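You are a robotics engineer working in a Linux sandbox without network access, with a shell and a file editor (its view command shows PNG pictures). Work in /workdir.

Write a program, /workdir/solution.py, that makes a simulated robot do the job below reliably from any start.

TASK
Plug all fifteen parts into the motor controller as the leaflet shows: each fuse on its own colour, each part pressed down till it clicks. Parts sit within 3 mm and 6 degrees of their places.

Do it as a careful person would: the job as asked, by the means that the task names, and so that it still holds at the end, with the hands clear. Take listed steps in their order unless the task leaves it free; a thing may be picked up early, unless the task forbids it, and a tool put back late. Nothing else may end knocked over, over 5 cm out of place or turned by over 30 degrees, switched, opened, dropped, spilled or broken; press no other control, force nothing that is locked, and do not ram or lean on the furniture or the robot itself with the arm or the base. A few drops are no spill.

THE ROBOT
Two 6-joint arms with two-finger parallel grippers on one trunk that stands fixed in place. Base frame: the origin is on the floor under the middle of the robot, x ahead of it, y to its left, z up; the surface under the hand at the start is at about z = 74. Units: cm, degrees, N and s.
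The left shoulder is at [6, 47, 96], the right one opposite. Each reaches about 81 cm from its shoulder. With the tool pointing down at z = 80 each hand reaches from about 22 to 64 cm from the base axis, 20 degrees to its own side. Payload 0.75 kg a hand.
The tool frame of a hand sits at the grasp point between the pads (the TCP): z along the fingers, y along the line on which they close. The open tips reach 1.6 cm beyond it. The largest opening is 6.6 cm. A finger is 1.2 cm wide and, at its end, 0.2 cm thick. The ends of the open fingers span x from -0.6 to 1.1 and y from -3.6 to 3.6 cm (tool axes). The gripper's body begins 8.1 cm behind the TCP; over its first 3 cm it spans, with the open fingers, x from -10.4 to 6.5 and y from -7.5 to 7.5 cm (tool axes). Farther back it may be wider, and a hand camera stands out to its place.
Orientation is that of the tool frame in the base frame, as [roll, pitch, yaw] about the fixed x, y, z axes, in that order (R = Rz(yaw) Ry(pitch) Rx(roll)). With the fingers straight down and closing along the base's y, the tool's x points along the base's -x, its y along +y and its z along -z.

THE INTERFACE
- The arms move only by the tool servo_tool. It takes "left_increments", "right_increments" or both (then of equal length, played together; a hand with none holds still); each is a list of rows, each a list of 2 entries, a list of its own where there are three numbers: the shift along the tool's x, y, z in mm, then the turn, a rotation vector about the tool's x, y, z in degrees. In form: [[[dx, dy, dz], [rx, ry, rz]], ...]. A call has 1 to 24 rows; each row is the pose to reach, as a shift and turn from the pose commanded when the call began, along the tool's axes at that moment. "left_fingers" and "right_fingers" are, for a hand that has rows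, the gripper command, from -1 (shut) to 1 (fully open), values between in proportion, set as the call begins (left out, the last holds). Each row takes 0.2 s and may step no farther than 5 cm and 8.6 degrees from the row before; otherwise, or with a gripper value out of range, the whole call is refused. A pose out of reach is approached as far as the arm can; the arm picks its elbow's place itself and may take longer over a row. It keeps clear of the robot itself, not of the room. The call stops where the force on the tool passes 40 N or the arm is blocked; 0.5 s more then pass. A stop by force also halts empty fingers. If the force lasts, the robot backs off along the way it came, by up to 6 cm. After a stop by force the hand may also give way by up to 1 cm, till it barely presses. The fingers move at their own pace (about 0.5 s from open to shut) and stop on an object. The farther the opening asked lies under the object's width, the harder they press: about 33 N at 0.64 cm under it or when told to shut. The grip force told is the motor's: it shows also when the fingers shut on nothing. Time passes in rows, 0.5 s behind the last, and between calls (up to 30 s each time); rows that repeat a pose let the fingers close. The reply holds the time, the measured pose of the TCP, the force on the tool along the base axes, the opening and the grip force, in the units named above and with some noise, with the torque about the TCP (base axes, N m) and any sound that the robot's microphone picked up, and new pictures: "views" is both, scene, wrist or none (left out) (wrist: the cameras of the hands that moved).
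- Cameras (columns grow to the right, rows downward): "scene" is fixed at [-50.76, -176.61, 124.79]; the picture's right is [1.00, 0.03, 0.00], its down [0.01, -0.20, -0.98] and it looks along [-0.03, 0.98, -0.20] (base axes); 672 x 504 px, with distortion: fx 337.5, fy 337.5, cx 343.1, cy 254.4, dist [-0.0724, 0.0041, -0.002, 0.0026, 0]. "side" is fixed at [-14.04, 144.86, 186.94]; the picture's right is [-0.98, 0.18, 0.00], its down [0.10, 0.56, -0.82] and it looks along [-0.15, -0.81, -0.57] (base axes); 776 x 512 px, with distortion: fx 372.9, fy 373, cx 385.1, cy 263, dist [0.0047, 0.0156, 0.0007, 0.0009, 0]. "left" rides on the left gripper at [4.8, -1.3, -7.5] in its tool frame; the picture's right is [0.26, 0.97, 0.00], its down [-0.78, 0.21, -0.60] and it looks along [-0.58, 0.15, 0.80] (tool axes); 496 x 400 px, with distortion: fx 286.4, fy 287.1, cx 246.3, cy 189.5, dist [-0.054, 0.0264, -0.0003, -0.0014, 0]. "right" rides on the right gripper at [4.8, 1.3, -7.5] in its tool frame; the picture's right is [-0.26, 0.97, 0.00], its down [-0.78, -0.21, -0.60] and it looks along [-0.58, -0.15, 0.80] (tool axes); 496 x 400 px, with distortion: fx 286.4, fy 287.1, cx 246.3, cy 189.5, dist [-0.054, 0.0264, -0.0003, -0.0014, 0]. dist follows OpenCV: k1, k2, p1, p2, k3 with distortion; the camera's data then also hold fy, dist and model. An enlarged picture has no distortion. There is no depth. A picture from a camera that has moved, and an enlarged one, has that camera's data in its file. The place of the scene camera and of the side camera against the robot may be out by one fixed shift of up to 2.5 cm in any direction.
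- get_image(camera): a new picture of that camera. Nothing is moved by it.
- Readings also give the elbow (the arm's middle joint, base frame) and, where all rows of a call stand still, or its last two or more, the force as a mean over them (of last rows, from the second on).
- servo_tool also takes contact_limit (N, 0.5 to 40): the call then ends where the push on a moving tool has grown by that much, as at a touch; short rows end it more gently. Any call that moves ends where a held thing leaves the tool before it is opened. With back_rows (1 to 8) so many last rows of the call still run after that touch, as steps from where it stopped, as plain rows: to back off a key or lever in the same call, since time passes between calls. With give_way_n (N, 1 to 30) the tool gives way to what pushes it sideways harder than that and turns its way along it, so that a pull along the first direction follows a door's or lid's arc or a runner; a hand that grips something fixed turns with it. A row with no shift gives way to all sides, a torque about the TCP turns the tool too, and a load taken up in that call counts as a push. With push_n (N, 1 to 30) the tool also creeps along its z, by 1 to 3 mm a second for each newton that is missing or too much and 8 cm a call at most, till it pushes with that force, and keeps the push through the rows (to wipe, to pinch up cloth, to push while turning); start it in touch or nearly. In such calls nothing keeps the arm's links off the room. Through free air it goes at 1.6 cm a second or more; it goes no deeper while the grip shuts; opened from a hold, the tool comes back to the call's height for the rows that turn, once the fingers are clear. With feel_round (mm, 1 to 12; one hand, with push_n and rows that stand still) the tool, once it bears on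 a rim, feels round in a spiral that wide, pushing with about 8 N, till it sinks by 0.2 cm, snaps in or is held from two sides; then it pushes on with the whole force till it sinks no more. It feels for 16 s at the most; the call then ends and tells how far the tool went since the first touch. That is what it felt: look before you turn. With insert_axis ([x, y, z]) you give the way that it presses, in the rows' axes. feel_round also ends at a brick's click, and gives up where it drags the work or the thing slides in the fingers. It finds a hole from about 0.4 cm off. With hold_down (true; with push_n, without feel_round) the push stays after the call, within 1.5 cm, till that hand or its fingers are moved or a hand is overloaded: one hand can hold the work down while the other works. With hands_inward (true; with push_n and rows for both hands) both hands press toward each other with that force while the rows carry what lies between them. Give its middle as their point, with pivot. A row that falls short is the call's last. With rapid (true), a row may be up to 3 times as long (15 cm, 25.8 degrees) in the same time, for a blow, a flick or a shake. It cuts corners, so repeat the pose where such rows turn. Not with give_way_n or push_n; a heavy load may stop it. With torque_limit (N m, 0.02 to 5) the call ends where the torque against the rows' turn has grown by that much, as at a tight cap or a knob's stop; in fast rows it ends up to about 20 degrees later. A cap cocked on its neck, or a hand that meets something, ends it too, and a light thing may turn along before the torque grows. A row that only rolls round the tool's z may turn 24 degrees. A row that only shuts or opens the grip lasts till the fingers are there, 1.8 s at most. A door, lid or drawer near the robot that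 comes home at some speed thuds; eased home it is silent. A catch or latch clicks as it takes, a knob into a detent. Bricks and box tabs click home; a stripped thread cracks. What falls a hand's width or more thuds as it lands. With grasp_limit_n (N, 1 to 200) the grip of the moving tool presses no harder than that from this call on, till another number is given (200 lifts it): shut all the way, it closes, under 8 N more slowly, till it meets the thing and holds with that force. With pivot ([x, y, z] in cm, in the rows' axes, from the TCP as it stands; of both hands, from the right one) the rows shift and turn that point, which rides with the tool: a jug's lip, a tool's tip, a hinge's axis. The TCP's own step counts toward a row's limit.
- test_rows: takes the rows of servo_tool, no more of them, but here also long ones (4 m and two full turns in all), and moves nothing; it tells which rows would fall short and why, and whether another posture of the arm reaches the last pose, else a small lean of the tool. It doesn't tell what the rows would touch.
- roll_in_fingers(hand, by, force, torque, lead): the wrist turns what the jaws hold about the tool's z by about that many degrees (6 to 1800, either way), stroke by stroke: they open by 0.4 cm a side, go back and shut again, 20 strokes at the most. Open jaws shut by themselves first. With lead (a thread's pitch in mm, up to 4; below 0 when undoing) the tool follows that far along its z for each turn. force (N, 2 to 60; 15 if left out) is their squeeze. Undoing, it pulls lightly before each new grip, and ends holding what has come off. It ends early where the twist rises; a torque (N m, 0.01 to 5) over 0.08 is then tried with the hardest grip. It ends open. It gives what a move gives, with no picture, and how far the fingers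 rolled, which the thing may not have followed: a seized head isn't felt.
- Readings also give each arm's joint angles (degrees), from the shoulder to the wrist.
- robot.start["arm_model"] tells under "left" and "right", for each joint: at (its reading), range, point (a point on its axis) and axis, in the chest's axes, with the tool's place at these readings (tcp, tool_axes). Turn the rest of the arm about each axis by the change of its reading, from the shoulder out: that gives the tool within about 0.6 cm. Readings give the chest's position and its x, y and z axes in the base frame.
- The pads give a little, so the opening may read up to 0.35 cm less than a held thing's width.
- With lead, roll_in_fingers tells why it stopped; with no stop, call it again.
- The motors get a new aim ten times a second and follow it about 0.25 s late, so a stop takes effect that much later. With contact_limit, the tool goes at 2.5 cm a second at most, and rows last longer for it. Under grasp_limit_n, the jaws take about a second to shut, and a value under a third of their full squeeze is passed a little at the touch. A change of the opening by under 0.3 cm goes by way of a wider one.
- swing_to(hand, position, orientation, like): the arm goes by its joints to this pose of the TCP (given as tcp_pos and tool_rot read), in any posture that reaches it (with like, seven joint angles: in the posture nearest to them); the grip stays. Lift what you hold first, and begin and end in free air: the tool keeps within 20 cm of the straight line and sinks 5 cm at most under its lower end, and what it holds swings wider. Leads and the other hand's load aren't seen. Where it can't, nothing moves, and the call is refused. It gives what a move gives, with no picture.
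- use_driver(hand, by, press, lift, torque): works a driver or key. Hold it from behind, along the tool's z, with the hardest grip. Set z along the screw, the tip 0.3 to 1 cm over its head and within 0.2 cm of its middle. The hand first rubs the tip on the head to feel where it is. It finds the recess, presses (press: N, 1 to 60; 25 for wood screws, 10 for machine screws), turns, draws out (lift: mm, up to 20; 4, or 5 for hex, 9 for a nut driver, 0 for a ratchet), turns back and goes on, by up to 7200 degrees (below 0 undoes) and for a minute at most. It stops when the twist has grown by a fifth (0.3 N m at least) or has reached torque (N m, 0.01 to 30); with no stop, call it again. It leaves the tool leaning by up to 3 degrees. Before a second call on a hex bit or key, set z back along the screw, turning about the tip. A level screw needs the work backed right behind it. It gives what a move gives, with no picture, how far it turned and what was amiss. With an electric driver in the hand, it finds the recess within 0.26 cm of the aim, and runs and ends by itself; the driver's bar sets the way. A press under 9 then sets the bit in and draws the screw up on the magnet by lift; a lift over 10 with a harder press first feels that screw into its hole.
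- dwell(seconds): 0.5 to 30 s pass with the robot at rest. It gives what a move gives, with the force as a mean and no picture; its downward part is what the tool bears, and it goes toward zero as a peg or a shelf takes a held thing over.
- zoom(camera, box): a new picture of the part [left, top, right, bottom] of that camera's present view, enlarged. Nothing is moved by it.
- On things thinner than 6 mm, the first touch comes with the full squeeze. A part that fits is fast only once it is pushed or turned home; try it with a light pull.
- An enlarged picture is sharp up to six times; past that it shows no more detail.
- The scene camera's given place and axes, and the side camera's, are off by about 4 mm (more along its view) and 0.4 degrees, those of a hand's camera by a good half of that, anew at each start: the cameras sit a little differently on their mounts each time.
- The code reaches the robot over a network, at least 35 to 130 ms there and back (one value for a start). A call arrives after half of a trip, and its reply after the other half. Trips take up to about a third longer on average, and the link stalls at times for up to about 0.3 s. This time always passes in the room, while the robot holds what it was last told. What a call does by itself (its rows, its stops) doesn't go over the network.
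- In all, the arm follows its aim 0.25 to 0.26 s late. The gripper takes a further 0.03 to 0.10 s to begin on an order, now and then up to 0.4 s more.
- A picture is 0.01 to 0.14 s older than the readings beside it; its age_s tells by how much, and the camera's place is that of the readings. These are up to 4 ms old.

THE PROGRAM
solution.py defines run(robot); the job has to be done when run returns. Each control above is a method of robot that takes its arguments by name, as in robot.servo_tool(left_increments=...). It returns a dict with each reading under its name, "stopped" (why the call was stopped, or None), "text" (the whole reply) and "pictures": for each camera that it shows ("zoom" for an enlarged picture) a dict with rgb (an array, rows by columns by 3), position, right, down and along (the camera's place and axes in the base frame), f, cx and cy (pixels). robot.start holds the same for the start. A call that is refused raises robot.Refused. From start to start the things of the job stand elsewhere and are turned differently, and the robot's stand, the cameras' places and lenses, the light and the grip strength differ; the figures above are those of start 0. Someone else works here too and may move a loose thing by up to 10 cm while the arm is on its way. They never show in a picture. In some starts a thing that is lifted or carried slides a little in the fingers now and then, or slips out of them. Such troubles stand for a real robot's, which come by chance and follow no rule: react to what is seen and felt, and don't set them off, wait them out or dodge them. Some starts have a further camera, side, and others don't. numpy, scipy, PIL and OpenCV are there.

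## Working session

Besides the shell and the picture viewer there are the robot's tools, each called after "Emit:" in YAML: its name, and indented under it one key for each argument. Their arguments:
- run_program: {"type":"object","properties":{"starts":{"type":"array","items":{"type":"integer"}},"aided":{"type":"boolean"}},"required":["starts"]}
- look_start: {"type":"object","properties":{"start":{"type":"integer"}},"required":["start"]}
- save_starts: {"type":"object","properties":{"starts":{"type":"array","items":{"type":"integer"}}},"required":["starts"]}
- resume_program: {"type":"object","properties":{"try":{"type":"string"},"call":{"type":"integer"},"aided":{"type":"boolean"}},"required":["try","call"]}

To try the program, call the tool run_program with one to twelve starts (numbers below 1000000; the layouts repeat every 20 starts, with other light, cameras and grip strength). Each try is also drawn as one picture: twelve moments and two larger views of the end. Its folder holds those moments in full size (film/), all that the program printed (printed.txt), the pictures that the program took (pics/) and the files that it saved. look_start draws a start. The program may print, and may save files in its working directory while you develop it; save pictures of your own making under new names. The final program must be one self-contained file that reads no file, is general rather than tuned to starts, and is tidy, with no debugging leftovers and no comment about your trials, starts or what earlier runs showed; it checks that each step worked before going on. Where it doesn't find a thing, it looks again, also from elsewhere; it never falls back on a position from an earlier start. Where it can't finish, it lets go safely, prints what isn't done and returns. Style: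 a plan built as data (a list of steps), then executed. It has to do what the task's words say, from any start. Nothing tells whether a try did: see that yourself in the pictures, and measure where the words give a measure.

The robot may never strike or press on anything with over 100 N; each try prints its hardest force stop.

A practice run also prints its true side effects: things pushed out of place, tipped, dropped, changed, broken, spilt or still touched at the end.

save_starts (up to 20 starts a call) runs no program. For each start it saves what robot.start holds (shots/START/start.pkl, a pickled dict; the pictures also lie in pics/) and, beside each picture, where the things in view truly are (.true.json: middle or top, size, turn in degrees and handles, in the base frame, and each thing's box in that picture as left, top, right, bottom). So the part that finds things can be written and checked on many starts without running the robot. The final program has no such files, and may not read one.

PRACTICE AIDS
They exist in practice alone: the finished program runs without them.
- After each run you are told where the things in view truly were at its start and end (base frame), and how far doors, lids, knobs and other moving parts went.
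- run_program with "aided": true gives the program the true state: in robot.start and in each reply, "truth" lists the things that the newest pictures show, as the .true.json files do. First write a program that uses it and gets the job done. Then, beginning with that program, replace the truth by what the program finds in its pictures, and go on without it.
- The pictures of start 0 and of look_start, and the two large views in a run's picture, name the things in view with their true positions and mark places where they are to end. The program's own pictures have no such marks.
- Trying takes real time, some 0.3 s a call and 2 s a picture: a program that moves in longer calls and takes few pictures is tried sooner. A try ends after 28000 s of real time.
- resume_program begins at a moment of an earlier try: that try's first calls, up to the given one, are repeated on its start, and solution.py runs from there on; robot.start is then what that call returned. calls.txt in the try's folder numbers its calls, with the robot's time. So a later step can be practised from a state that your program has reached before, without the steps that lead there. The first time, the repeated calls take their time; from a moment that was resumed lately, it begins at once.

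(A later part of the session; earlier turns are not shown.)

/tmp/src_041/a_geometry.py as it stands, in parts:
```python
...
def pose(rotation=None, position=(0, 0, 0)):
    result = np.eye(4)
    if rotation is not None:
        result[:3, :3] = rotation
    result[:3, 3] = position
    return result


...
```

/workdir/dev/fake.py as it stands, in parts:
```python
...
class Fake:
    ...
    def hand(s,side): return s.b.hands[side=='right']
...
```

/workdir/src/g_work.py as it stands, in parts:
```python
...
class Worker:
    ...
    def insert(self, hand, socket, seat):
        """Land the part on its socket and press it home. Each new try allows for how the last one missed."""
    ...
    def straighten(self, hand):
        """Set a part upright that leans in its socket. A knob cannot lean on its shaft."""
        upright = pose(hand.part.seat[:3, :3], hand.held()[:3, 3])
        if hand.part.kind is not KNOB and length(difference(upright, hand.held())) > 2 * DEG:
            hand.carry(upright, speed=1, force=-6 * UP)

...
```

```bash
cd /workdir && cat dev/mk.sh dev/show.sh dev/ed.py dev/e14.py && cat dev/harness.py
```

```text
#!/bin/bash
cd /workdir; cat src/[a-z]_*.py dev/harness.py "$@" > solution.py; python3 -m py_compile solution.py && rm -rf __pycache__
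#!/bin/bash
# show.sh run/start from to
f=/workdir/runs/${1%/*}_start${1#*/}/out.txt
grep -v " reg \| sight " $f | awk -v a=$2 -v b=$3 '{ if ($1 ~ /^[0-9]+$/) n=$1; if (n>=a && n<=b) print }' | tr -s ' ' | sed 's/\[ /[/g; s/miss \[\([^ ]* [^ ]* [^ ]*\)[^]]*\]/miss \1/; s/went \[\([^ ]* [^ ]* [^ ]*\)[^]]*\]/went \1/; s/{} //' | cut -c1-${4:-150}
class Ed:
    def __init__(s,f): s.p='/workdir/'+(f if '/' in f else __import__('glob').glob('src/%s*.py'%f,root_dir='/workdir')[0]); s.s=open(s.p).read()
    def __enter__(s): return s
    def __exit__(s,t,*a):
        if not t: open(s.p,'w').write(s.s)
    def rep(s,a,b):
        assert a in s.s,'missing: '+a
        s.s=s.s.replace(a,b)
    def cut(s,a,b,new=''):
        i=s.s.index(a); j=s.s.index(b,i+1) if b else len(s.s); s.s=s.s[:i]+new+s.s[j:]
def experiment(robot):
    w=Worker(robot)
    for s in PLAN[:4]+[s for s in PLAN if s.arguments and s.arguments[0] in ('MOTOR 3','PROCESSOR','DISPLAY','SPEED','TORQUE')]+[LAST_STEP]: attempt(w,s)


# ---- development harness ----
import pickle, time, traceback, builtins
np.set_printoptions(precision=2, suppress=True, linewidth=220)
LOG=[]; NOTES=[]; OUT=['out.txt']; HOOK={}
def print(*a,**k):
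    if OUT[0]:
        with open(OUT[0],'a') as f: builtins.print(*a,file=f,**k)
        if OUT[0]=='out.txt' and str(a[0]).startswith(('Not done','All fif')): builtins.print(str(a[0])[:80])
class Spy:
    def __init__(s, robot): s._r=robot; s.start=robot.start; s.Refused=robot.Refused; LOG.append(('start',{},robot.start))
    def __getattr__(s, name):
        def call(**k):
            r=getattr(s._r,name)(**k); keep=dict(r)
            if name=='zoom': keep['pictures']={'zoom':{a:b for a,b in r['pictures']['zoom'].items() if a!='rgb'}}
            LOG.append((name,k,keep))
            extra=[l for l in r['text'].split('\n') if l and not l.startswith(('t:','left_','right_','chest','truth')) and 'joints allow' not in l and 'f, cx' not in l and '.png' not in l and 'stops so far' not in l]
            if (extra and name!='zoom') or r['stopped'] or 'heard' in r: print('   #',len(LOG)-1,name,'t',r.get('t'),'|',' / '.join(extra)[:400])
            return r
        return call
def note(**k): NOTES.append(dict(k,call=len(LOG)-1))
def tw(t): return np.r_[t[:3],np.asarray(t[3:])/DEG]
def wrap(owner,name,after=None,before=None):
    inner=getattr(owner,name) if owner else globals()[name]
    def outer(*a,**k):
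        b=before(*a,**k) if before else None
        r=inner(*a,**k)
        if after: after(r,b,*a,**k)
        if name in HOOK: HOOK[name](r,b,*a,**k)
        return r
    setattr(owner,name,outer) if owner else globals().__setitem__(name,outer)
LAST={}
def N(): return len(LOG)-1
def state(h): return f"F {h.reading('wrist_force')} op {h.reading('opening')} {h.reading('grip_force')}"
wrap(None,'align',lambda r,b,*a,**k:LAST.update(fit=r))
wrap(Hand,'move',lambda r,b,h,*g,**k:print(N(),'  move',h.side[0],h.tool()[:3,3],'miss',tw(difference(h.tool(),g[-1])),state(h),*(['held',tw(to_twist(h.held()))] if h.part else [])))
wrap(Hand,'press',lambda r,b,h,f,*a,**k:print(N(),'  press',h.side[0],f[0],k,'went',tw(difference(h.tool(),b)),state(h),*(['held',tw(to_twist(h.held()))] if h.part else [])),lambda h,f,**k:LAST.update(force=f[0]) or h.tool())
wrap(Bench,'register',lambda r,b,s,h,v,*a,**k:print(N(),'  reg',h.side[0],'%.2f'%LAST['fit'].score,LAST['fit'].points,tw(difference(h.tool(),b)),'' if r else 'REG-FAILED'),lambda s,h,*a,**k:h.tool())
wrap(Bench,'sight',lambda r,b,s,kind,guess,*a,**k:print(N(),'  sight',kind.name,'%.2f %.1f'%(r.edges,r.misfit),LAST['fit'].points,'at',tw(to_twist(r.pose)),'by',tw(difference(r.pose,guess))))
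wrap(None,'find_board',lambda r,b,*a:print(N(),'board',r is not None and tw(to_twist(r))))
wrap(Worker,'lay_down',lambda r,b,w,h:print(N(),'LAID DOWN'))
wrap(None,'next_move',lambda r,b,bench,part,o,s,*a:r.grasp and print(N(),'==',s.name,'t',round(bench.hands[0].link.readings['t']),r.grasp.hand.side[0],r.grasp.yaw,r.grasp.tilt,'held' if part.pose is None else np.round(part.pose[:2,3]),'->','seat' if r.plugging else 'mat',np.round(turn_vector(r.place)/DEG),'c%.0f'%r.cost))
wrap(Bench,'find',lambda r,b,s,k,*a,**kw:print(N(),' find',k.name,kw,'%.2f'%r.merit,r.pose is not None and tw(to_twist(r.pose))))
def rel(h,p):
    o=h.outward(p[:3,3]); v=difference(h.held(),p); return 'mm %s rot %s'%(np.round(np.array([o,np.cross(UP,o),UP])@v[:3]*10,1),np.round(v[3:]/DEG,1))
wrap(Hand,'slide',lambda r,b,h,w,f,*a,**k:print(N(),'  slide',h.side[0],w,'went',tw(difference(h.tool(),b)),state(h)),lambda h,*a,**k:h.tool())
wrap(Worker,'bring',None,lambda w,h,p:LAST.update(place=p))
wrap(Worker,'inspect',lambda r,b,w,h:print(N(),' > seen',rel(h,LAST['place']),'slip',np.round(tw(difference(h.in_hand,b))*[10,10,10,1,1,1],1)),lambda w,h:h.in_hand)
wrap(Worker,'enter',lambda r,b,w,h,m:print(N(),' entered',r,rel(h,m)))
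wrap(Worker,'press_home',lambda r,b,w,h,k,s:print(N(),' home',h.part.clicked,'' if w.link.latch=='in' else 'SILENT',LAST['force']))
wrap(Worker,'release',lambda r,p,w,h:print(N(),' released',np.round(tw(difference(p.pose,p.seat if p.socket else LAST['place']))*[10,10,10,1,1,1],1)),lambda w,h:h.part)
def which(robot):
    K={(27.7, 8.06, 108.31, 31.53, -15.89, 107.46): 0, (34.35, 69.55, 102.63, 30.41, -73.74, 102.05): 1, (42.4, 75.99, 99.48, 35.09, -22.66, 107.68): 2, (34.09, 8.96, 102.63, 31.27, -16.36, 105.0): 3, (39.23, 13.95, 96.23, 36.95, -19.35, 101.86): 4, (32.46, 13.97, 103.16, 30.51, -73.77, 105.88): 5, (33.84, 9.76, 104.55, 30.44, -73.66, 100.59): 6, (34.44, 69.61, 105.35, 36.92, -19.41, 100.75): 7, (34.51, 69.59, 105.3, 30.94, -17.06, 105.74): 8, (28.12, 6.63, 108.41, 36.11, -20.98, 104.68): 9, (34.36, 69.51, 103.05, 30.41, -73.68, 100.59): 10, (34.46, 69.56, 104.83, 31.23, -16.59, 109.31): 11, (42.29, 75.87, 95.64, 35.58, -21.78, 104.33): 12, (34.32, 7.89, 99.51, 36.85, -19.55, 102.54): 13, (28.08, 6.54, 106.65, 31.76, -15.39, 106.81): 14, (32.6, 13.67, 105.9, 34.88, -22.94, 103.07): 15, (34.2, 8.61, 103.88, 36.7, -19.83, 104.17): 16, (34.21, 8.64, 103.29, 30.79, -17.35, 107.68): 17, (34.21, 8.46, 99.38, 35.35, -22.12, 106.05): 18, (32.98, 12.65, 105.45, 31.25, -16.45, 106.93): 19}
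    return K[min(K,key=lambda k:length(np.subtract(k,list(robot.start['left_tcp_pos'])+list(robot.start['right_tcp_pos']))))]
experiment=globals().get('run')
def run(robot):
    t0=time.time()
    try: experiment(Spy(robot))
    except Exception: print(traceback.format_exc()); builtins.print(traceback.format_exc()[-300:])
    builtins.print('calls',len(LOG),'real',round(time.time()-t0),'cpu',round(time.process_time()),'clicks',sum('snap' in str(r.get('heard')) for _,_,r in LOG))
    pickle.dump((LOG,NOTES),open('log.pkl','wb'))
```

```bash
cd /workdir && python3 - <<'E'
import sys; sys.path.insert(0,'/workdir/dev'); from ed import Ed
with Ed('g') as e:
    e.rep("return self.straighten(hand)","return self.straighten(hand, seat)")
    e.rep("""DEG:
                self.straighten(hand)""","""DEG:
                self.straighten(hand, seat)""")
    e.rep("def straighten(self, hand):","def straighten(self, hand, seat):")
    e.rep("upright = pose(hand.part.seat[:3, :3]","upright = pose(seat[:3, :3]")
    e.rep("        self.straighten(hand)\n","        self.straighten(hand, part.seat)\n")
E
grep -n straighten src/*.py; grep -E "While|==|released|LAID|SILENT" runs/042_start57/out.txt | cut -c1-160; cat src/d_hand.py
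```

```text
src/g_work.py:363:                return self.straighten(hand, seat)
src/g_work.py:371:                self.straighten(hand, seat)
src/g_work.py:392:    def straighten(self, hand, seat):
src/g_work.py:411:        self.straighten(hand, part.seat)
31 == MOTOR 3 t 50 r 0 30 [  8. -17.] -> mat [ 0.  0. 60.] c20
58  released [ 0.9 -0.1  0.4  0.   0.1 -0.8]
58 == MOTOR 3 t 88 r 30 45 [-11.  -0.] -> seat [0. 0. 0.] c11
While trying to plug a terminal plug into MOTOR 3: stopped in row 15 (right hand): the held thing left the tool; the commanded pose is now the measured one
88 == MOTOR 3 t 136 r 180 -45 [3. 3.] -> mat [-127.    0.  127.] c46
115  released [-0.8  2.6  0.7  0.2 -0.4  0.3]
115 == MOTOR 3 t 193 l 0 50 [-15.   0.] -> mat [  0.   0. -30.] c25
143  released [ 1.6 -0.6  1.   0.1 -0.4  1.2]
143 == MOTOR 3 t 242 r 30 45 [-17.  -0.] -> seat [0. 0. 0.] c12
185  released [ 0.2 -0.4  0.8 -0.  -2.3  0. ]
185 == PROCESSOR t 300 r 0 20 [ -6. -24.] -> mat [0. 0. 0.] c9
212  released [-0.  -0.6 -0.2 -0.9 -0.6  0.1]
212 == PROCESSOR t 338 l 0 30 [-11.  -0.] -> seat [0. 0. 0.] c0


# ---------------------------------------------------------------------------
# The arms
# ---------------------------------------------------------------------------

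DOWN = pose(np.diag([-1.0, 1.0, -1.0]))
FULL_OPENING, THIN, FIRM_GRIP = 6.6, 0.6, 15
MOST_ROWS, ROW_SECONDS = 24, 0.2
STRAIGHTEST_ELBOW = 22 * DEG

# How the soft joints trail their aims. A joint's lever is how far the tool rises per radian.
SAG_PER_LEVER = np.array([0, 2.13, 1.37, 2.2, 0.76, 0]) * DEG / 100
DEAD_BAND = np.array([0.15, 0.23, 0, 0.19, 0.21, 0.2]) * DEG
DEAD_BAND_PER_LEVER = np.array([0, 1.16, 1.37, 0, 0, 0]) * DEG / 100
GIVE_PER_TORQUE = np.array([0.25, 0.235, 0.147, 0.59, 0.59, 1]) * DEG / 100


class Trouble(Exception):
    """A step did not work."""


def pointing(yaw, tilt):
    """The tool's attitude, leaning from straight down toward the direction yaw."""
    return turn("z", yaw) @ turn("y", -tilt) @ DOWN


def between(start, end, share):
    return moved(start, difference(end, start) * share)


def shares(start, end, cm, degrees):
    """Where to divide the way between two poses, so that no step is longer than this."""
    way = difference(end, start)
    count = int(max(length(way[:3]) / cm, length(way[3:]) / (degrees * DEG))) + 1
    return np.arange(1, count + 1) / count


def subdivided(first, poses, cm, degrees):
    return [between(start, end, share) for start, end in zip([first] + poses, poses)
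            for share in shares(start, end, cm, degrees)]


class Link:
    """The robot, its newest readings, and whether the last latch that it heard went in or came out."""

    def __init__(self, robot):
        self.robot, self.readings, self.latch = robot, dict(robot.start), None

    def call(self, name, **arguments):
        try:
            reply = getattr(self.robot, name)(**arguments)
        except self.robot.Refused as refusal:
            raise Trouble(f"{name} was refused: {refusal}") from refusal
        self.readings.update(reply)
        for sound, latch in (("snap", "in"), ("click", "in"), ("pop", "out")):
            if sound in str(reply.get("heard")):
                self.latch = latch
        return reply


class Chain:
    """The six joints of an arm, as the motors read them. At zero readings the arm points straight up."""

    def __init__(self, start, side):
        model = start["arm_model"][side]
        chest = shift(*start["chest position"])
        self.used = [i for i, (low, high) in enumerate(model["range"]) if high > low]
        self.range = np.radians(model["range"])[self.used]
        self.range[2, 0] = STRAIGHTEST_ELBOW
        self.points = apply(chest, model["point"])[self.used]
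        self.axes = unit(np.array(model["axis"])[self.used])
        self.tool = chest @ shift(*model["tcp"])
        tool, axes, self.points = self._joints(-np.radians(model["at"])[self.used])
        self.tool, self.axes = shift(*tool[:3, 3]), np.round(axes)
        self.shoulder, elbow, wrist = self.points[[1, 2, 4]]
        self.upper, self.fore, self.hand = length([elbow - self.shoulder, wrist - elbow, tool[:3, 3] - wrist])
        self.crook = np.arcsin((elbow - self.shoulder)[0] / self.upper)

    def _joints(self, angles):
        frame, axes, points = np.eye(4), [], []
        for axis, point, angle in zip(self.axes, self.points, angles):
            axes.append(frame[:3, :3] @ axis)
            points.append(apply(frame, point))
            rotation = turn_matrix(axis * angle)
            frame = frame @ pose(rotation, point - rotation @ point)
        return frame @ self.tool, np.array(axes), np.array(points)

    def forward(self, angles):
        return self._joints(angles)[0]

    def slopes(self, angles):
        """The tool's twist for each joint's turn."""
        tool, axes, points = self._joints(angles)
        return np.c_[np.cross(axes, tool[:3, 3] - points), axes].T

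    def backward(self, goal):
        """The joint angles for a pose, with the elbow up; stretched if the pose is too far."""
        wrist = apply(goal, [0, 0, -self.hand]) - self.shoulder
        bend = np.arccos(np.clip((wrist @ wrist - self.upper ** 2 - self.fore ** 2) / (2 * self.upper * self.fore), -1, 1))
        lean = np.arctan2(length(wrist[:2]), wrist[2]) - np.arctan2(np.sin(bend), self.upper / self.fore + np.cos(bend))
        bearing = np.arctan2(wrist[1], wrist[0])
        rest = turn("y", -(lean + bend) / DEG) @ turn("z", -bearing / DEG) @ goal
        return self.axes.sum(1) * [bearing, lean - self.crook, bend + self.crook, np.arctan2(rest[1, 2], rest[0, 2]),
                                   np.arccos(np.clip(rest[2, 2], -1, 1)), np.arctan2(rest[2, 1], -rest[2, 0])]


class Calibration:
    """A Kalman filter for where the tool truly is, in the board's frame, at given joint angles.

    Its state: the joints' offsets and gains, the place of the arm's foot, and a rest that holds locally.
    """

    MIDDLE = np.array([0, 0.8, 1.1, 0, 0.7, 0])
    REST = spread(0.12, 0.3)

    def __init__(self, chain, board):
        self.chain, self.base = chain, inverse(board)
        self.state = np.zeros(24)
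        self.covariance = np.diag(np.r_[(np.array([1, 1.5, 2, 3.5, 3.5, 3.5]) * DEG) ** 2, np.full(6, 0.012 ** 2),
                                        np.diag(spread((4, 4, 1), (0.4, 0.4, 6))), np.diag(self.REST)])
        self.last_seen = np.zeros(6)

    def tool(self, angles, state=None):
        offsets, gains, foot, rest = np.reshape(self.state if state is None else state, (4, 6))
        frame = self.chain.forward(angles + offsets + gains * (angles - self.MIDDLE))
        return from_twist(foot) @ self.base @ frame @ from_twist(rest)

    def angles(self, goal):
        """The readings at which the tool is at a goal."""
        offsets, gains, foot, rest = np.reshape(self.state, (4, 6))
        angles = self.chain.backward(inverse(from_twist(foot) @ self.base) @ goal @ inverse(from_twist(rest)))
        return (angles - offsets + gains * self.MIDDLE) / (1 + gains)

    def _slopes(self, angles):
        undo = inverse(self.tool(angles))
        return np.array([to_twist(undo @ self.tool(angles, self.state + step)) for step in np.eye(24) * 1e-4]).T / 1e-4

    def predict(self, angles):
        """Let the local rest fade with the way gone. Gives the covariance of the tool's pose, in its axes."""
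        keep = 0.9 * np.exp(-length(angles - self.last_seen) / 0.5)
        fading = np.r_[np.ones(18), np.full(6, keep)]
        self.state, self.last_seen = self.state * fading, angles
        self.covariance = self.covariance * np.outer(fading, fading)
        self.covariance[18:, 18:] += (1 - keep ** 2) * self.REST
        slopes = self._slopes(angles)
        return slopes @ self.covariance @ slopes.T

    def loosen(self, cm):
        """Allow for the kit having slid on the table."""
        self.covariance[12:18, 12:18] += spread((cm, cm, 0), (0, 0, 2 * cm))

    def reframe(self, change):
        foot = from_twist(self.state[12:18])
        self.base = inverse(foot) @ change @ foot @ self.base

    def update(self, angles, seen, covariance):
        slopes = self._slopes(angles)
        expected = slopes @ self.covariance @ slopes.T
        gain = self.covariance @ slopes.T @ np.linalg.inv(expected)
        for _ in range(3):
            self.state = self.state + gain @ to_twist(inverse(self.tool(angles)) @ seen)
        self.covariance = self.covariance - gain @ (expected - covariance) @ gain.T


class Hand:
    """An arm with its gripper and camera. Its poses are in the board's frame."""

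    def __init__(self, link, side):
        self.link, self.side = link, side
        self.sign = 1 if side == "left" else -1
        self.chain = Chain(link.robot.start, side)
        self.calibration = Calibration(self.chain, np.eye(4))
        self.lens = link.robot.start["pictures"][side]
        axes = Rotation.from_matrix(np.transpose([self.lens[key] for key in ("right", "down", "along")]))
        self.mount = inverse(self.read_pose()) @ pose(axes.as_matrix(), self.lens["position"])
        self.command = self.read_pose()
        self.part = self.in_hand = self.band = self.last_seen = None

    def reading(self, name):
        return self.link.readings[f"{self.side}_{name}"]

    def read_pose(self):
        attitude = Rotation.from_euler("xyz", self.reading("tool_rot"), degrees=True)
        return pose(attitude.as_matrix(), self.reading("tcp_pos"))

    def angles(self):
        """The joint angles, refined by the tool's position, which reads finer."""
        angles = np.radians(self.reading("joint angles"))[self.chain.used]
        miss = self.reading("tcp_pos") - self.chain.forward(angles)[:3, 3]
        return angles + np.linalg.pinv(self.chain.slopes(angles)[:3]) @ miss

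    def tool(self):
        return self.calibration.tool(self.angles())

    def holds(self):
        return self.reading("opening") > 0.2

    def held(self):
        return self.tool() @ self.in_hand

    def fingers(self):
        opening, tool = self.reading("opening"), self.tool()
        return [(fingertips(opening), tool), (knuckles(opening), tool)]

    def reaches(self, tool):
        """Whether a pose lies within the joints' ranges, or no farther outside them than the present one."""
        low, high = self.chain.range.T
        angles, now = self.calibration.angles(tool), self.angles()
        return np.all((angles > np.minimum(low, now - 2 * DEG)) & (angles < np.maximum(high, now + 2 * DEG)))

    def within_reach(self, tool):
        """A pose, or the like of it with the joints brought into their ranges."""
        low, high = (self.chain.range + [DEG, -DEG]).T
        return self.calibration.tool(np.clip(self.calibration.angles(tool), low, high))

    def strain(self, tool):
        """How awkward a pose is for the arm; infinite if it cannot work there."""
        _, shoulder, elbow, roll, wrist, twist = self.calibration.angles(tool) / DEG
        if shoulder > 68 or elbow < 30 or not 12 < wrist < 120 or abs(roll) > 130 or abs(twist) > 168:
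            return np.inf
        excesses = (shoulder - 54) / 6, shoulder - 64, (60 - elbow) / 11, (30 - wrist) / 10
        return sum(max(excess, 0) ** 2 for excess in excesses)

    def easiest(self, goals):
        """The first of some poses that is not awkward; failing that, the least awkward."""
        return min(goals, key=lambda goal: max(self.strain(goal), 2))

    def viewpoint(self, target, distance, azimuth, elevation):
        """The tool's pose at which the camera faces a point."""
        attitude = pointing(azimuth - self.sign * 14.5, 53 - elevation)
        return shift(*(target - apply(attitude @ self.mount, [0, 0, distance]))) @ attitude

    def picture(self, at=None, span=np.inf):
        """A view of the hand's camera, enlarged to show a span (cm) round a point."""
        camera = self.tool() @ self.mount
        size = np.array(self.lens["rgb"].shape[1::-1])
        middle = half = size / 2
        if at is not None:
            half = half * np.clip(span * self.lens["f"] / length(at - camera[:3, 3]) / size[0], 1 / 6, 1)
            middle = np.clip(View(self.lens, camera).project(at), half, size - half)
        box = [int(round(edge)) for edge in np.r_[middle - half, middle + half]]
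        return View(self.link.call("zoom", camera=self.side, box=box)["pictures"]["zoom"], camera)

    def synchronise(self):
        """In free air: make the commanded pose, from which all rows count, a known one."""
        goal = shift(z=1) @ self.read_pose()
        self.link.call("swing_to", hand=self.side, position=goal[:3, 3].tolist(), orientation=self.reading("tool_rot"))
        self.command = goal

    def outward(self, point):
        """The level direction from the shoulder to a point."""
        return unit((point - apply(self.calibration.base, self.chain.shoulder)) * [1, 1, 0])

    def _aim(self, angles, sides=0.0, force=(0, 0, 0)):
        """The command that brings the joints to these angles from these sides, and pushes with a force."""
        slopes = self.chain.slopes(angles)[:3]
        torques = (self.read_pose() @ inverse(self.tool()))[:3, :3] @ force @ slopes
        aim = (angles + slopes[2] * SAG_PER_LEVER + torques * GIVE_PER_TORQUE
               + sides * (DEAD_BAND + np.abs(slopes[2]) * DEAD_BAND_PER_LEVER))
        return self.chain.forward(np.clip(aim, *(self.chain.range + [0.6 * DEG, -0.6 * DEG]).T))

    def _send(self, aims, opening=None, **options):
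        rows = subdivided(self.command, aims, 4.9, 8.4)
        if opening is not None:
            options[self.side + "_fingers"] = float(np.clip(2 * opening / FULL_OPENING - 1, -1, 1))
        for first in range(0, len(rows), MOST_ROWS):
            batch = rows[first:first + MOST_ROWS]
            twists = [to_twist(inverse(self.command) @ row) for row in batch]
            options[self.side + "_increments"] = [[(t[:3] * 10).tolist(), (t[3:] / DEG).tolist()] for t in twists]
            reply = self.link.call("servo_tool", **options)
            if reply["stopped"] or "out of reach" in reply["text"]:
                self.command = self.read_pose()
                raise Trouble(reply["stopped"] or f"the {self.side} hand cannot reach there")
            self.command = batch[-1]

    def move(self, *goals, speed=16.0, opening=None, force=(0, 0, 0)):
        """Go through poses on straight lines (cm/s), taking up the joints' dead bands first."""
        if not all(self.reaches(goal) for goal in goals):
            raise Trouble(f"the {self.side} hand cannot reach there")
        aims, angles = [], self.angles()
        for goal, pace in zip(goals, np.broadcast_to(speed, len(goals))):
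            start, end = angles, self.calibration.angles(goal)
            first, last = self.chain.forward(start), self.chain.forward(end)
            stages = shares(first, last, pace * ROW_SECONDS, 7)
            for share in stages:
                attitude = self.chain.forward(start + share * (end - start))[:3, :3]
                ahead = self.chain.backward(pose(attitude, between(first, last, share)[:3, 3]))
                sides = np.clip((ahead - angles) * len(stages) / (0.1 * DEG), -1, 1)
                if share == stages[0]:
                    aims.append(self._aim(angles, sides))
                aims.append(self._aim(ahead, sides, force))
                angles = ahead
        self._send(aims, opening)

    def carry(self, *goals, **options):
        """Move the held part through poses."""
        self.move(*(goal @ inverse(self.in_hand) for goal in goals), **options)

    def slide(self, way, force, rows=3):
        """Go a short way while pushing with a force, the shoulder always ready to sink."""
        start = self.angles()
        change = self.calibration.angles(shift(*way) @ self.tool()) - start
        sides = np.clip(change / (0.1 * DEG), -1, 1)
        sides[1] = 1
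        self._send([self._aim(start + change * row / rows, sides, force) for row in range(rows + 1)])

    def press(self, forces, **options):
        """Stay in place and bear down with one force (N) after another, changing gently."""
        aims = [self._aim(self.angles(), force=-force * UP) for force in forces]
        self._send(subdivided(self.command, aims, 0.8, 8), **options)

    def squeeze(self):
        """Close slowly, so as not to drive pins into the foam, and then hard. Tells whether the grip is firm.

        On a thin part, the full force needs a short run-up.
        """
        for _ in range(3):
            self.press([1.5] * 3, opening=0, grasp_limit_n=4)
            if self.reading("grip_force") > 1:
                break
        for run_up in (self.reading("opening") < THIN, False, True):
            if run_up:
                self.press([1.5] * 2, opening=self.reading("opening") + 0.4, grasp_limit_n=200)
            self.press([1.5] * 3, opening=0, grasp_limit_n=200)
            if self.reading("grip_force") > FIRM_GRIP:
                return True
        return False
```

```bash
cd /workdir && dev/show.sh 042/57 58 90 200; cat dev/pics.py
```

```text
58 released [0.9 -0.1 0.4 0. 0.1 -0.8]
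58 == MOTOR 3 t 88 r 30 45 [-11. -0.] -> seat [0. 0. 0.] c11
59 move l [-11.95 25.96 9.99] miss 0.05 -0.04 -0.01 F [10.5, -5.5, -2.1] op 6.6 0.0
60 move r [-10.77 -0.4 4.23] miss 0.15 0.08 0.21 F [-7.6, -6.9, 4.7] op 3.99 0.0
62 move r [-10.97 -0.36 2.31] miss -0.03 0.08 0.04 F [-10.1, -8.4, 4.8] op 3.99 0.0
64 move r [-10.77 -0.33 1.59] miss 0.16 0.09 0.08 F [-11.6, -8.8, 3.8] op 3.99 0.0
65 press r 1.5 {'opening': 0, 'grasp_limit_n': 4} went 0.03 -0.02 -0.09 F [-1.0, -0.3, 0.2] op 2.4 0.8
66 press r 1.5 {'opening': 0, 'grasp_limit_n': 4} went -0.02 -0. 0.01 F [-2.0, 0.4, -0.4] op 2.34 5.5
67 press r 1.5 {'opening': 0, 'grasp_limit_n': 200} went -0.01 0.01 0.01 F [-2.4, -1.4, 0.9] op 2.28 23.6
68 move r [-10.59 -0.19 2.63] miss 0.17 0.15 0.61 F [11.0, 10.3, -10.0] op 2.28 23.5 held [-10.56 0.23 -0.27 0.29 -0.87 61.43]
 # 69 servo_tool t 109.9 | stopped in row 15 (right hand): the held thing left the tool; the commanded pose is now the measured one
While trying to plug a terminal plug into MOTOR 3: stopped in row 15 (right hand): the held thing left the tool; the commanded pose is now the measured one
70 press l -2 {'opening': 7.6} went -0.02 -0.05 0.01 F [-0.4, 0.0, -1.9] op 6.6 0.0
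71 move l [-12.01 30.96 12.84] miss -0. -0.01 -0.21 F [11.3, -4.4, -4.4] op 6.6 0.1
72 press r -2 {'opening': 1.0} went 0.18 0.27 2.1 F [4.2, 5.5, -7.6] op 0.99 0.1
73 move r [4.23 -4.02 14.81] miss 0.3 0.08 2.86 F [19.2, 15.4, -3.4] op 0.99 0.1
76 move r [-11.82 -25.83 9.83] miss 0.18 0.17 -0.17 F [11.1, 5.9, -3.8] op 0.99 0.0
77 move l [-16.52 12.6 20.23] miss -0.01 0.02 -0.11 F [-8.9, 10.0, -3.5] op 6.6 0.0
78 board [0.06 -0.1 -0.13 -0.52 0.36 -0.57]
79 move l [-10.38 6.04 15.7 ] miss 0.07 0.07 -0.17 F [-11.8, 14.3, -3.1] op 6.6 0.1
81 move l [-2.77 12.81 11.7 ] miss -0.1 0.08 -0.1 F [-6.6, 4.6, -2.4] op 6.6 0.1
82 find terminal plug {'anyhow': True} 0.59 [3.36 3.39 0.56 106.88 35.53 -102.53]
83 move l [-12.48 7.62 16.18] miss -0.16 0.04 -0.2 F [14.3, -14.4, -1.9] op 6.6 0.0
86 move l [-4.49 14.54 12.35] miss 0.05 0.19 0.05 F [-1.9, 1.8, -1.6] op 6.6 0.1
88 find terminal plug {'anyhow': True} 0.55 [3.33 3.38 0.58 106.87 34.82 -104.05]
88 == MOTOR 3 t 136 r 180 -45 [3. 3.] -> mat [-127. 0. 127.] c46
89 move l [-11.77 25.86 9.76] miss 0.23 -0.14 -0.24 F [11.6, -6.1, -3.5] op 6.6 0.0
90 move r [1.63 2.31 4.69] miss -0.05 0.16 0.25 F [-11.8, -12.3, 5.7] op 3.0 0.1
# usage: pics.py run/start call call ...  (montage of the zooms at these calls, upright)
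exec(open('/workdir/dev/lib.py').read())
L,_=loadlog(sys.argv[1]); calls=[int(c) for c in sys.argv[2:]] or [i for i,l in enumerate(L) if l[0]=='zoom']; ims=[]
for c in [c for c in calls if L[c][0]=='zoom']:
    im=np.ascontiguousarray((255*(L[c][2]['pictures']['zoom']['rgb']/255)**.75).astype(np.uint8)[::-1,::-1]); cv2.putText(im,'%s %d'%(sys.argv[1],c),(4,16),0,.55,(255,255,0),1); ims.append(im)
mont(ims,'/tmp/m.png',4 if len(ims)>6 else 3 if len(ims)>4 else 2)
```

```bash
cd /workdir && dev/mk.sh dev/e14.py && ls runs/042_start57 && cat runs/042_start57/printed.txt | tail -5 && cat src/h_plan.py src/a_geometry.py src/b_kit.py
```

```text
calls.txt
film
film.png
log.pkl
out.txt
pics
printed.txt
solution.py
    upright = pose(hand.part.seat[:3, :3], hand.held()[:3, 3])
                   ~~~~~~~~~~~~~~^^^^^^^^
TypeError: 'NoneType' object is not subscriptable

calls 248 real 552 cpu 74 clicks 1


# ---------------------------------------------------------------------------
# The plan
# ---------------------------------------------------------------------------

@dataclass
class Step:
    what: str
    skill: object
    arguments: tuple = ()
    tries: int = 2


PLAN = ([Step("raise the hands", Worker.free_hands)]
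        + [Step(f"find the board with the {side} hand", Worker.find_kit, (side,)) for side in ("left", "right")]
        + [Step("find the parts", Worker.find_parts)]
        + [Step(f"plug a {socket.kind.name} into {name}", Worker.plug_in, (name,), 10) for name, socket in SOCKETS.items()]
        + [Step("look over the board", Worker.look_over_board),
           Step("attend to the parts in doubt", Worker.clear_doubts, tries=10)])
LAST_STEP = Step("take the hands clear", Worker.withdraw, tries=3)


def attempt(worker, step):
    """Carry out a step, recovering from troubles. Tells whether it worked."""
    for _ in range(step.tries):
        try:
            if worker.troubled:
                worker.recover()
                worker.troubled = False
            step.skill(worker, *step.arguments)
            return True
        except Trouble as trouble:
            print(f"While trying to {step.what}: {trouble}")
            worker.troubled = True
    return False


def run(robot):
    worker, steps = Worker(robot), list(PLAN)
    while steps and attempt(worker, steps[0]):
        steps.pop(0)
    if not attempt(worker, LAST_STEP):
        steps.append(LAST_STEP)
    print("Not done: " + "; ".join(step.what for step in steps) if steps else "All fifteen parts have clicked home.")
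from contextlib import suppress
from copy import copy, deepcopy
from dataclasses import dataclass

import cv2
import numpy as np
from scipy.spatial.transform import Rotation

# ---------------------------------------------------------------------------
# Poses (4 x 4 matrices, cm)
# ---------------------------------------------------------------------------

DEG = np.pi / 180
UP = np.array([0.0, 0.0, 1.0])


def pose(rotation=None, position=(0, 0, 0)):
    result = np.eye(4)
    if rotation is not None:
        result[:3, :3] = rotation
    result[:3, 3] = position
    return result


def shift(x=0.0, y=0.0, z=0.0):
    return pose(None, (x, y, z))


def turn_matrix(vector):
    return cv2.Rodrigues(np.asarray(vector, float))[0]


def turn_vector(matrix):
    return Rotation.from_matrix(matrix[:3, :3]).as_rotvec()


def turn(axis, degrees):
    return pose(turn_matrix(np.eye(3)["xyz".index(axis)] * degrees * DEG))


def inverse(frame):
    return pose(frame[:3, :3].T, -frame[:3, :3].T @ frame[:3, 3])


def apply(frame, points):
    return np.asarray(points) @ frame[:3, :3].T + frame[:3, 3]


def from_twist(twist):
    """The pose of a shift (first three numbers) and a rotation vector (last three)."""
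    return pose(turn_matrix(twist[3:]), twist[:3])


def to_twist(frame):
    return np.r_[frame[:3, 3], turn_vector(frame)]


def difference(goal, now):
    """Shift and rotation vector that lead from one pose to another, in the outer axes."""
    return np.r_[goal[:3, 3] - now[:3, 3], turn_vector(goal @ inverse(now))]


def moved(frame, twist):
    """A pose shifted, and turned about its own origin, in the outer axes."""
    return pose(turn_matrix(twist[3:]) @ frame[:3, :3], frame[:3, 3] + twist[:3])


def spread(cm, degrees):
    """The covariance of a twist with these standard deviations."""
    return np.diag(np.r_[np.broadcast_to(cm, 3), np.broadcast_to(degrees, 3) * DEG] ** 2)


def length(vectors):
    return np.linalg.norm(vectors, axis=-1)


def unit(vectors):
    return vectors / length(vectors)[..., None]


def within(points, area):
    """Which points lie over an area, given by its middle and its size."""
    return np.all(np.abs(np.asarray(points)[..., :2] - area[:2]) < np.divide(area[2:], 2), -1)


def heading(frame):
    return np.arctan2(frame[1, 0] - frame[0, 1], frame[0, 0] + frame[1, 1]) / DEG


# ---------------------------------------------------------------------------
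# Shapes: lists of flat, convex faces. A face's paint is a pair of colours:
# how it looks when it faces sideways, and how when it faces up.
# ---------------------------------------------------------------------------

def rectangle(x, y, size_x, size_y):
    return np.array([[1, 1], [-1, 1], [-1, -1], [1, -1]]) * [size_x / 2, size_y / 2] + [x, y]


def circle(x, y, diameter, corners=16):
    angles = np.arange(corners) * 2 * np.pi / corners
    return np.c_[np.cos(angles), np.sin(angles)] * diameter / 2 + [x, y]


def level(outline, z):
    return np.c_[outline, np.full(len(outline), z)]


def plain(colour):
    return colour, colour


def patch(outline, z, paint):
    """A mark that lies on a level face."""
    return [(level(outline, z + 0.002), paint)]


def solid(foot, top, paint, end_paint=None):
    sides = [(np.array([foot[i - 1], foot[i], top[i], top[i - 1]]), paint) for i in range(len(foot))]
    return sides + [(top, end_paint or paint), (foot[::-1], end_paint or paint)]


def prism(outline, low, high, paint):
    return solid(level(outline, low), level(outline, high), paint)


def block(x, y, size_x, size_y, low, high, paint):
    return prism(rectangle(x, y, size_x, size_y), low, high, paint)


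class Shape:
    """Faces as arrays. A face whose paint is None only hides what lies behind it."""

    def __init__(self, faces):
        corners = [corners for corners, _ in faces]
        sizes = [len(c) for c in corners]
        self.paints = np.array([paint or plain((np.nan,) * 3) for _, paint in faces], float)
        self.mirrors = np.array([paint is BLADE for _, paint in faces])
        self.points = np.vstack(corners)
        self.low, self.high = self.points.min(0), self.points.max(0)
        self.first = np.r_[0, np.cumsum(sizes)]
        self.face_of = np.repeat(np.arange(len(faces)), sizes)
        self.next = np.concatenate([np.roll(np.arange(n), -1) + at for n, at in zip(sizes, self.first)])
        a, b, c = (self.points[self.first[:-1] + i] for i in range(3))
        self.normals = unit(np.cross(b - a, c - b))

    def lightness(self, frame):
        """From 0 to 1, how far each face is turned up in a pose. A blade is dark only where it mirrors the board."""
        is_over_board = within(frame[:3, 3], (0, 0, *BOARD_SIZE))
        return np.maximum(self.normals @ frame[2, :3], 0 if is_over_board else 0.7 * self.mirrors)

    def colours(self, frame):
        side, top = self.paints[:, 0], self.paints[:, 1]
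        return side + (top - side) * self.lightness(frame)[:, None]


# ---------------------------------------------------------------------------
# What the kit and the fingers look like.
# The board's frame: origin in the middle of its face, x toward the motor sockets, z up.
# A part's frame: origin at its foot, axes as the board's once it is plugged in.
# ---------------------------------------------------------------------------

BOARD_GREEN = (40, 70, 42), (54, 94, 56)
WOOD = plain((190, 148, 95))
MAT_BLUE = WOOD[0], (130, 146, 150)
PAD_PINK = (118, 72, 71), (217, 141, 132)
BLACK = (17, 16, 14), (43, 39, 34)
SLOT = plain((10, 9, 8))
SOCKET_RED = (70, 12, 8), (184, 42, 33)
SOCKET_GREEN = (36, 77, 30), (100, 176, 84)
PLUG_GREEN = (45, 82, 33), (76, 133, 62)
ORANGE = (145, 71, 19), (224, 128, 37)
PURPLE = (48, 22, 50), (66, 36, 68)
NAVY = (18, 28, 55), (39, 62, 110)
DARK_RED = (88, 26, 20), (135, 34, 26)
METAL = (92, 76, 76), (128, 120, 104)
FIN = (78, 72, 63), (130, 114, 102)
WHITE = (125, 113, 92), (190, 185, 158)
FUSE_PAINTS = {"red": ((92, 17, 11), (172, 44, 33)), "blue": ((26, 50, 82), (52, 94, 143)),
               "yellow": ((130, 97, 14), (201, 161, 23))}
GOLD = (85, 70, 20), (190, 145, 55)
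BLADE = (48, 60, 44), (128, 120, 104)
GREY = 78, 84, 84
PRINT = plain((140, 155, 130))
FINGER = plain((30, 26, 21))

BOARD_SIZE = 16.4, 24.4
PADS = [(1.02, y, 21.0, 14.9) for y in (22.04, -22.04)]
MAT = 1.0, 0, 30.0, 60.0
TABLE_Z, MAT_Z, PAD_Z, SOCKET_Z = -2.42, -1.42, -0.42, 0.86
PIN_LENGTH, PIN_PITCH = 0.8, 0.254


def slotted(x, y, size_x, size_y, paint=BLACK, slot=SLOT, wall=0.21):
    return (block(x, y, size_x, size_y, 0, SOCKET_Z, paint)
            + patch(rectangle(x, y, size_x - 2 * wall, size_y - 2 * wall), SOCKET_Z, slot))


def printed_frame(size_x, size_y, line=0.08):
    return [face for side in (1, -1) for outline in (rectangle(side * size_x / 2, 0, line, size_y + line),
                                                     rectangle(0, side * size_y / 2, size_x - line, line))
            for face in patch(outline, 0, PRINT)]


def header(x, count, paint=BLACK):
    """A row of pins under a module."""
    faces = block(x, 0, 0.25, count * PIN_PITCH, PIN_LENGTH, 1.04, paint)
    for y in (np.arange(count) - (count - 1) / 2) * PIN_PITCH:
        faces += block(x, y, 0.07, 0.07, 0, PIN_LENGTH, GOLD)[:4]
    return faces


def heat_sink():
    faces, outline = block(0, 0, 1.14, 1.22, 1.2, 1.43, METAL), rectangle(0, 1.865, 1.14, 0.87)[::-1]
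    for y in np.arange(-2, 3) * 0.27:
        faces += solid(np.insert(outline, 1, y - 0.07, 1), np.insert(outline, 1, y + 0.07, 1), plain(FIN[1]), FIN)
    return faces


@dataclass(eq=False)
class Kind:
    """A kind of part.

    bands: the ranges of height at which the fingers can hold it, the first being for plugging it in;
    floor: how low on it the fingertips may be as it goes home; holds: the directions, in degrees from its y, across
    which it can be held; twins: the turns that leave it looking the same; depth: how far it goes
    into its socket; rests: the attitudes in which it can be put down.
    """
    name: str
    paint: tuple
    faces: list
    socket: list
    bands: list
    floor: float
    holds: tuple = (0, 90)
    twins: tuple = (0,)
    depth: float = PIN_LENGTH
    seat_z: float = SOCKET_Z - PIN_LENGTH
    in_foam: float = 0.75
    rests: tuple = (np.eye(4), turn("y", 90), turn("y", -90))

    def __post_init__(self):
        self.shape = Shape(self.faces)
        self.middle = np.array([0, 0, (self.bands[-1][0] + self.shape.high[2]) / 2])
        self.radius = length(self.shape.points - self.middle).max()


def fuse(colour):
    paint = FUSE_PAINTS[colour]
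    socket = patch(rectangle(0, 0, 2.24, 1.82), 0, paint) + block(0, 0, 1.82, 0.53, 0, SOCKET_Z, BLACK)
    faces = (block(0, 0, 1.8, 0.44, 0.8, 1.8, paint) + block(0, 0, 1.9, 0.52, 1.8, 2.0, paint)
             + patch(rectangle(0, 0, 0.7, 0.36), 2.0, None))
    for x in (-0.46, 0.46):
        faces += block(x, 0, 0.52, 0.07, 0, PIN_LENGTH, BLADE)
        socket += patch(rectangle(x, 0, 0.54, 0.18), SOCKET_Z, SLOT)
    return Kind(colour + " fuse", paint, faces, socket,
                bands=[(0.8, 2.0)], floor=1.05, twins=(0, 180), rests=(turn("x", 90), turn("x", -90)))


PLUG = Kind("terminal plug", PLUG_GREEN,
            block(0, 0, 1.19, 2.07, 0.8, 2.4, PLUG_GREEN) + block(0, 0, 0.58, 1.55, 0, 0.8, PLUG_GREEN)
            + [face for y in (-0.75, -0.25, 0.25, 0.75) for face in patch(circle(0, y, 0.38, 6), 2.43, WHITE)],
            slotted(0, 0, 1.08, 2.08, SOCKET_GREEN, plain((26, 66, 21)), 0.23) + printed_frame(2.38, 2.48),
            bands=[(0.8, 2.4)], floor=1.1, holds=(0, 90, 30, -30), twins=(0, 180))
RELAY = Kind("relay", ORANGE,
             block(0, 0, 2.0, 2.68, 0.8, 1.22, BLACK) + block(0, 0, 2.0, 2.63, 1.22, 4.16, ORANGE)
             + block(0, 0.65, 1.4, 0.1, 0, 0.8, BLADE) + block(0, -0.65, 1.4, 0.1, 0, 0.8, BLADE),
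             slotted(0, 0.65, 1.89, 0.61) + slotted(0, -0.65, 1.89, 0.61) + printed_frame(2.47, 3.07),
             bands=[(1.2, 3.6)], floor=2.0, twins=(0, 180))
DRIVER = Kind("driver", PURPLE,
              header(0.635, 8, SOCKET_RED) + header(-0.635, 6) + block(0, 0, 1.58, 2.12, 1.04, 1.2, PURPLE)
              + patch(rectangle(0.66, 0, 0.2, 2.06), 1.2, plain(DARK_RED[0])) + heat_sink(),
              slotted(0.635, 0, 0.62, 2.33, SOCKET_RED, plain(SOCKET_RED[0])) + slotted(-0.635, 0, 0.62, 1.82)
              + printed_frame(2.39, 2.47),
              bands=[(1.35, 2.3), (1.04, 1.2)], floor=1.6)
PROCESSOR = Kind("processor", NAVY,
                 header(0.89, 16) + header(-0.89, 12) + block(0, 0, 2.18, 4.74, 1.04, 1.22, NAVY)
                 + block(0, -0.7, 1.57, 2.56, 1.22, 1.78, METAL) + block(0, 2.09, 0.81, 0.8, 1.22, 1.49, METAL)
                 + patch(rectangle(0, 1.13, 0.53, 0.53), 1.27, BLACK),
                 slotted(0.89, 0, 0.62, 4.35) + slotted(-0.89, 0, 0.62, 3.34) + printed_frame(2.55, 5.29),
                 bands=[(1.04, 1.22)], floor=0.55)
DISPLAY = Kind("display", DARK_RED,
               header(1.02, 10) + header(-1.02, 6) + block(0, 0, 2.56, 4.59, 1.04, 1.22, DARK_RED)
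               + block(0.33, 0, 1.92, 4.2, 1.22, 1.97, WHITE) + patch(rectangle(0.33, 0, 1.68, 3.98), 1.97, BLACK),
               slotted(1.02, 0, 0.62, 2.83) + slotted(-1.02, 0, 0.62, 1.82) + printed_frame(2.96, 4.97),
               bands=[(1.04, 1.22)], floor=0.55)
KNOB = Kind("knob", BLACK,
            prism(circle(0, 0, 1.96), 0, 1.62, BLACK) + patch(circle(0, 0, 1.52), 1.62, WHITE),
            block(0, 0, 1.4, 1.4, 0, SOCKET_Z, (BOARD_GREEN[1], WHITE[1])) + prism(circle(0, 0, 0.6, 12), SOCKET_Z, 1.9, WHITE),
            bands=[(0, 1.6)], floor=0.5, holds=tuple(range(0, 180, 15)), twins=tuple(range(0, 360, 15)),
            depth=1.0, seat_z=0.92, in_foam=0)
FUSES = {colour: fuse(colour) for colour in FUSE_PAINTS}


@dataclass(eq=False)
class Socket:
    name: str
    kind: Kind
    x: float
    y: float

    def __post_init__(self):
        self.faces = [(corners + [self.x, self.y, 0], colour) for corners, colour in self.kind.socket]
        self.shape = Shape([face for face in self.faces if face[0][:, 2].max() > 0.1])
        self.seat = shift(self.x, self.y, self.kind.seat_z)


# The board as the leaflet draws it: each socket's name, what goes there, and its place.
SOCKETS = {entry[0]: Socket(*entry) for entry in [
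    ("MOTOR 3", PLUG, 5.6, 0.8), ("MOTOR 2", PLUG, 5.6, 5.0), ("MOTOR 1", PLUG, 5.6, 9.2),
    ("RELAY 1", RELAY, 5.6, -4.4), ("RELAY 2", RELAY, 5.6, -9.6),
    ("DRIVER 1", DRIVER, 0.2, 9.2), ("DRIVER 2", DRIVER, 0.2, 5.0), ("DRIVER 3", DRIVER, 0.2, 0.8),
    ("10 A", FUSES["red"], 0.4, -3.6), ("15 A", FUSES["blue"], 0.4, -7.0), ("20 A", FUSES["yellow"], 0.4, -10.4),
    ("PROCESSOR", PROCESSOR, -5.0, 8.2), ("DISPLAY", DISPLAY, -5.0, 0.8),
    ("SPEED", KNOB, -5.0, -5.0), ("TORQUE", KNOB, -5.0, -9.8),
]}

BOARD = Shape(block(0, 0, *BOARD_SIZE, -0.16, 0, BOARD_GREEN)
              + block(0, 0, 17.0, 25.0, MAT_Z, -0.6, None)
              + [face for corner in rectangle(0, 0, 15.2, 23.2) for face in patch(circle(*corner, 0.54, 8), 0.08, WHITE)]
              + [face for socket in SOCKETS.values() for face in socket.faces])
TRAY = Shape(block(*MAT, TABLE_Z, MAT_Z, MAT_BLUE) + patch(rectangle(-2, 0, 44, 62), TABLE_Z, WOOD)
             + [face for pad in PADS for face in block(*pad, MAT_Z, PAD_Z, PAD_PINK)]
             + patch(rectangle(1, 14, 21, 1.2), MAT_Z, None) + patch(rectangle(1, -14, 21, 1.2), MAT_Z, None))
BACKDROP = Shape(patch(rectangle(0, 0, 400, 400)[::-1], 60, plain((150, 150, 150))))


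def fingertips(opening):
    """The wedge-shaped ends of both fingers, in the tool frame."""
    faces = []
    for side in (1, -1):
        root, tip = (level(rectangle(x, side * (opening / 2 + y), size_x, size_y), z)
                     for x, y, size_x, size_y, z in ((-0.02, 1.57, 4.32, 2.05, -4.4), (0.39, 0.04, 1.0, 0.12, 1.6)))
        faces += solid(root, tip, FINGER)
    return Shape(faces)


def knuckles(opening):
    """The rest of the fingers, as far as the hand's camera sees it."""
    outline = np.array([(-1.6, -4.3), (1.7, -3.5), (2.5, -4.0), (2.9, -4.8), (2.6, -5.7), (1.2, -7.2), (-1.7, -9)])
    faces = []
    for side in (1, -1):
        low, high = sorted(side * (opening / 2 + y) for y in (0.4, 2.6))
        faces += solid(np.insert(outline, 1, low, 1), np.insert(outline, 1, high, 1), None)
    return Shape(faces)
```

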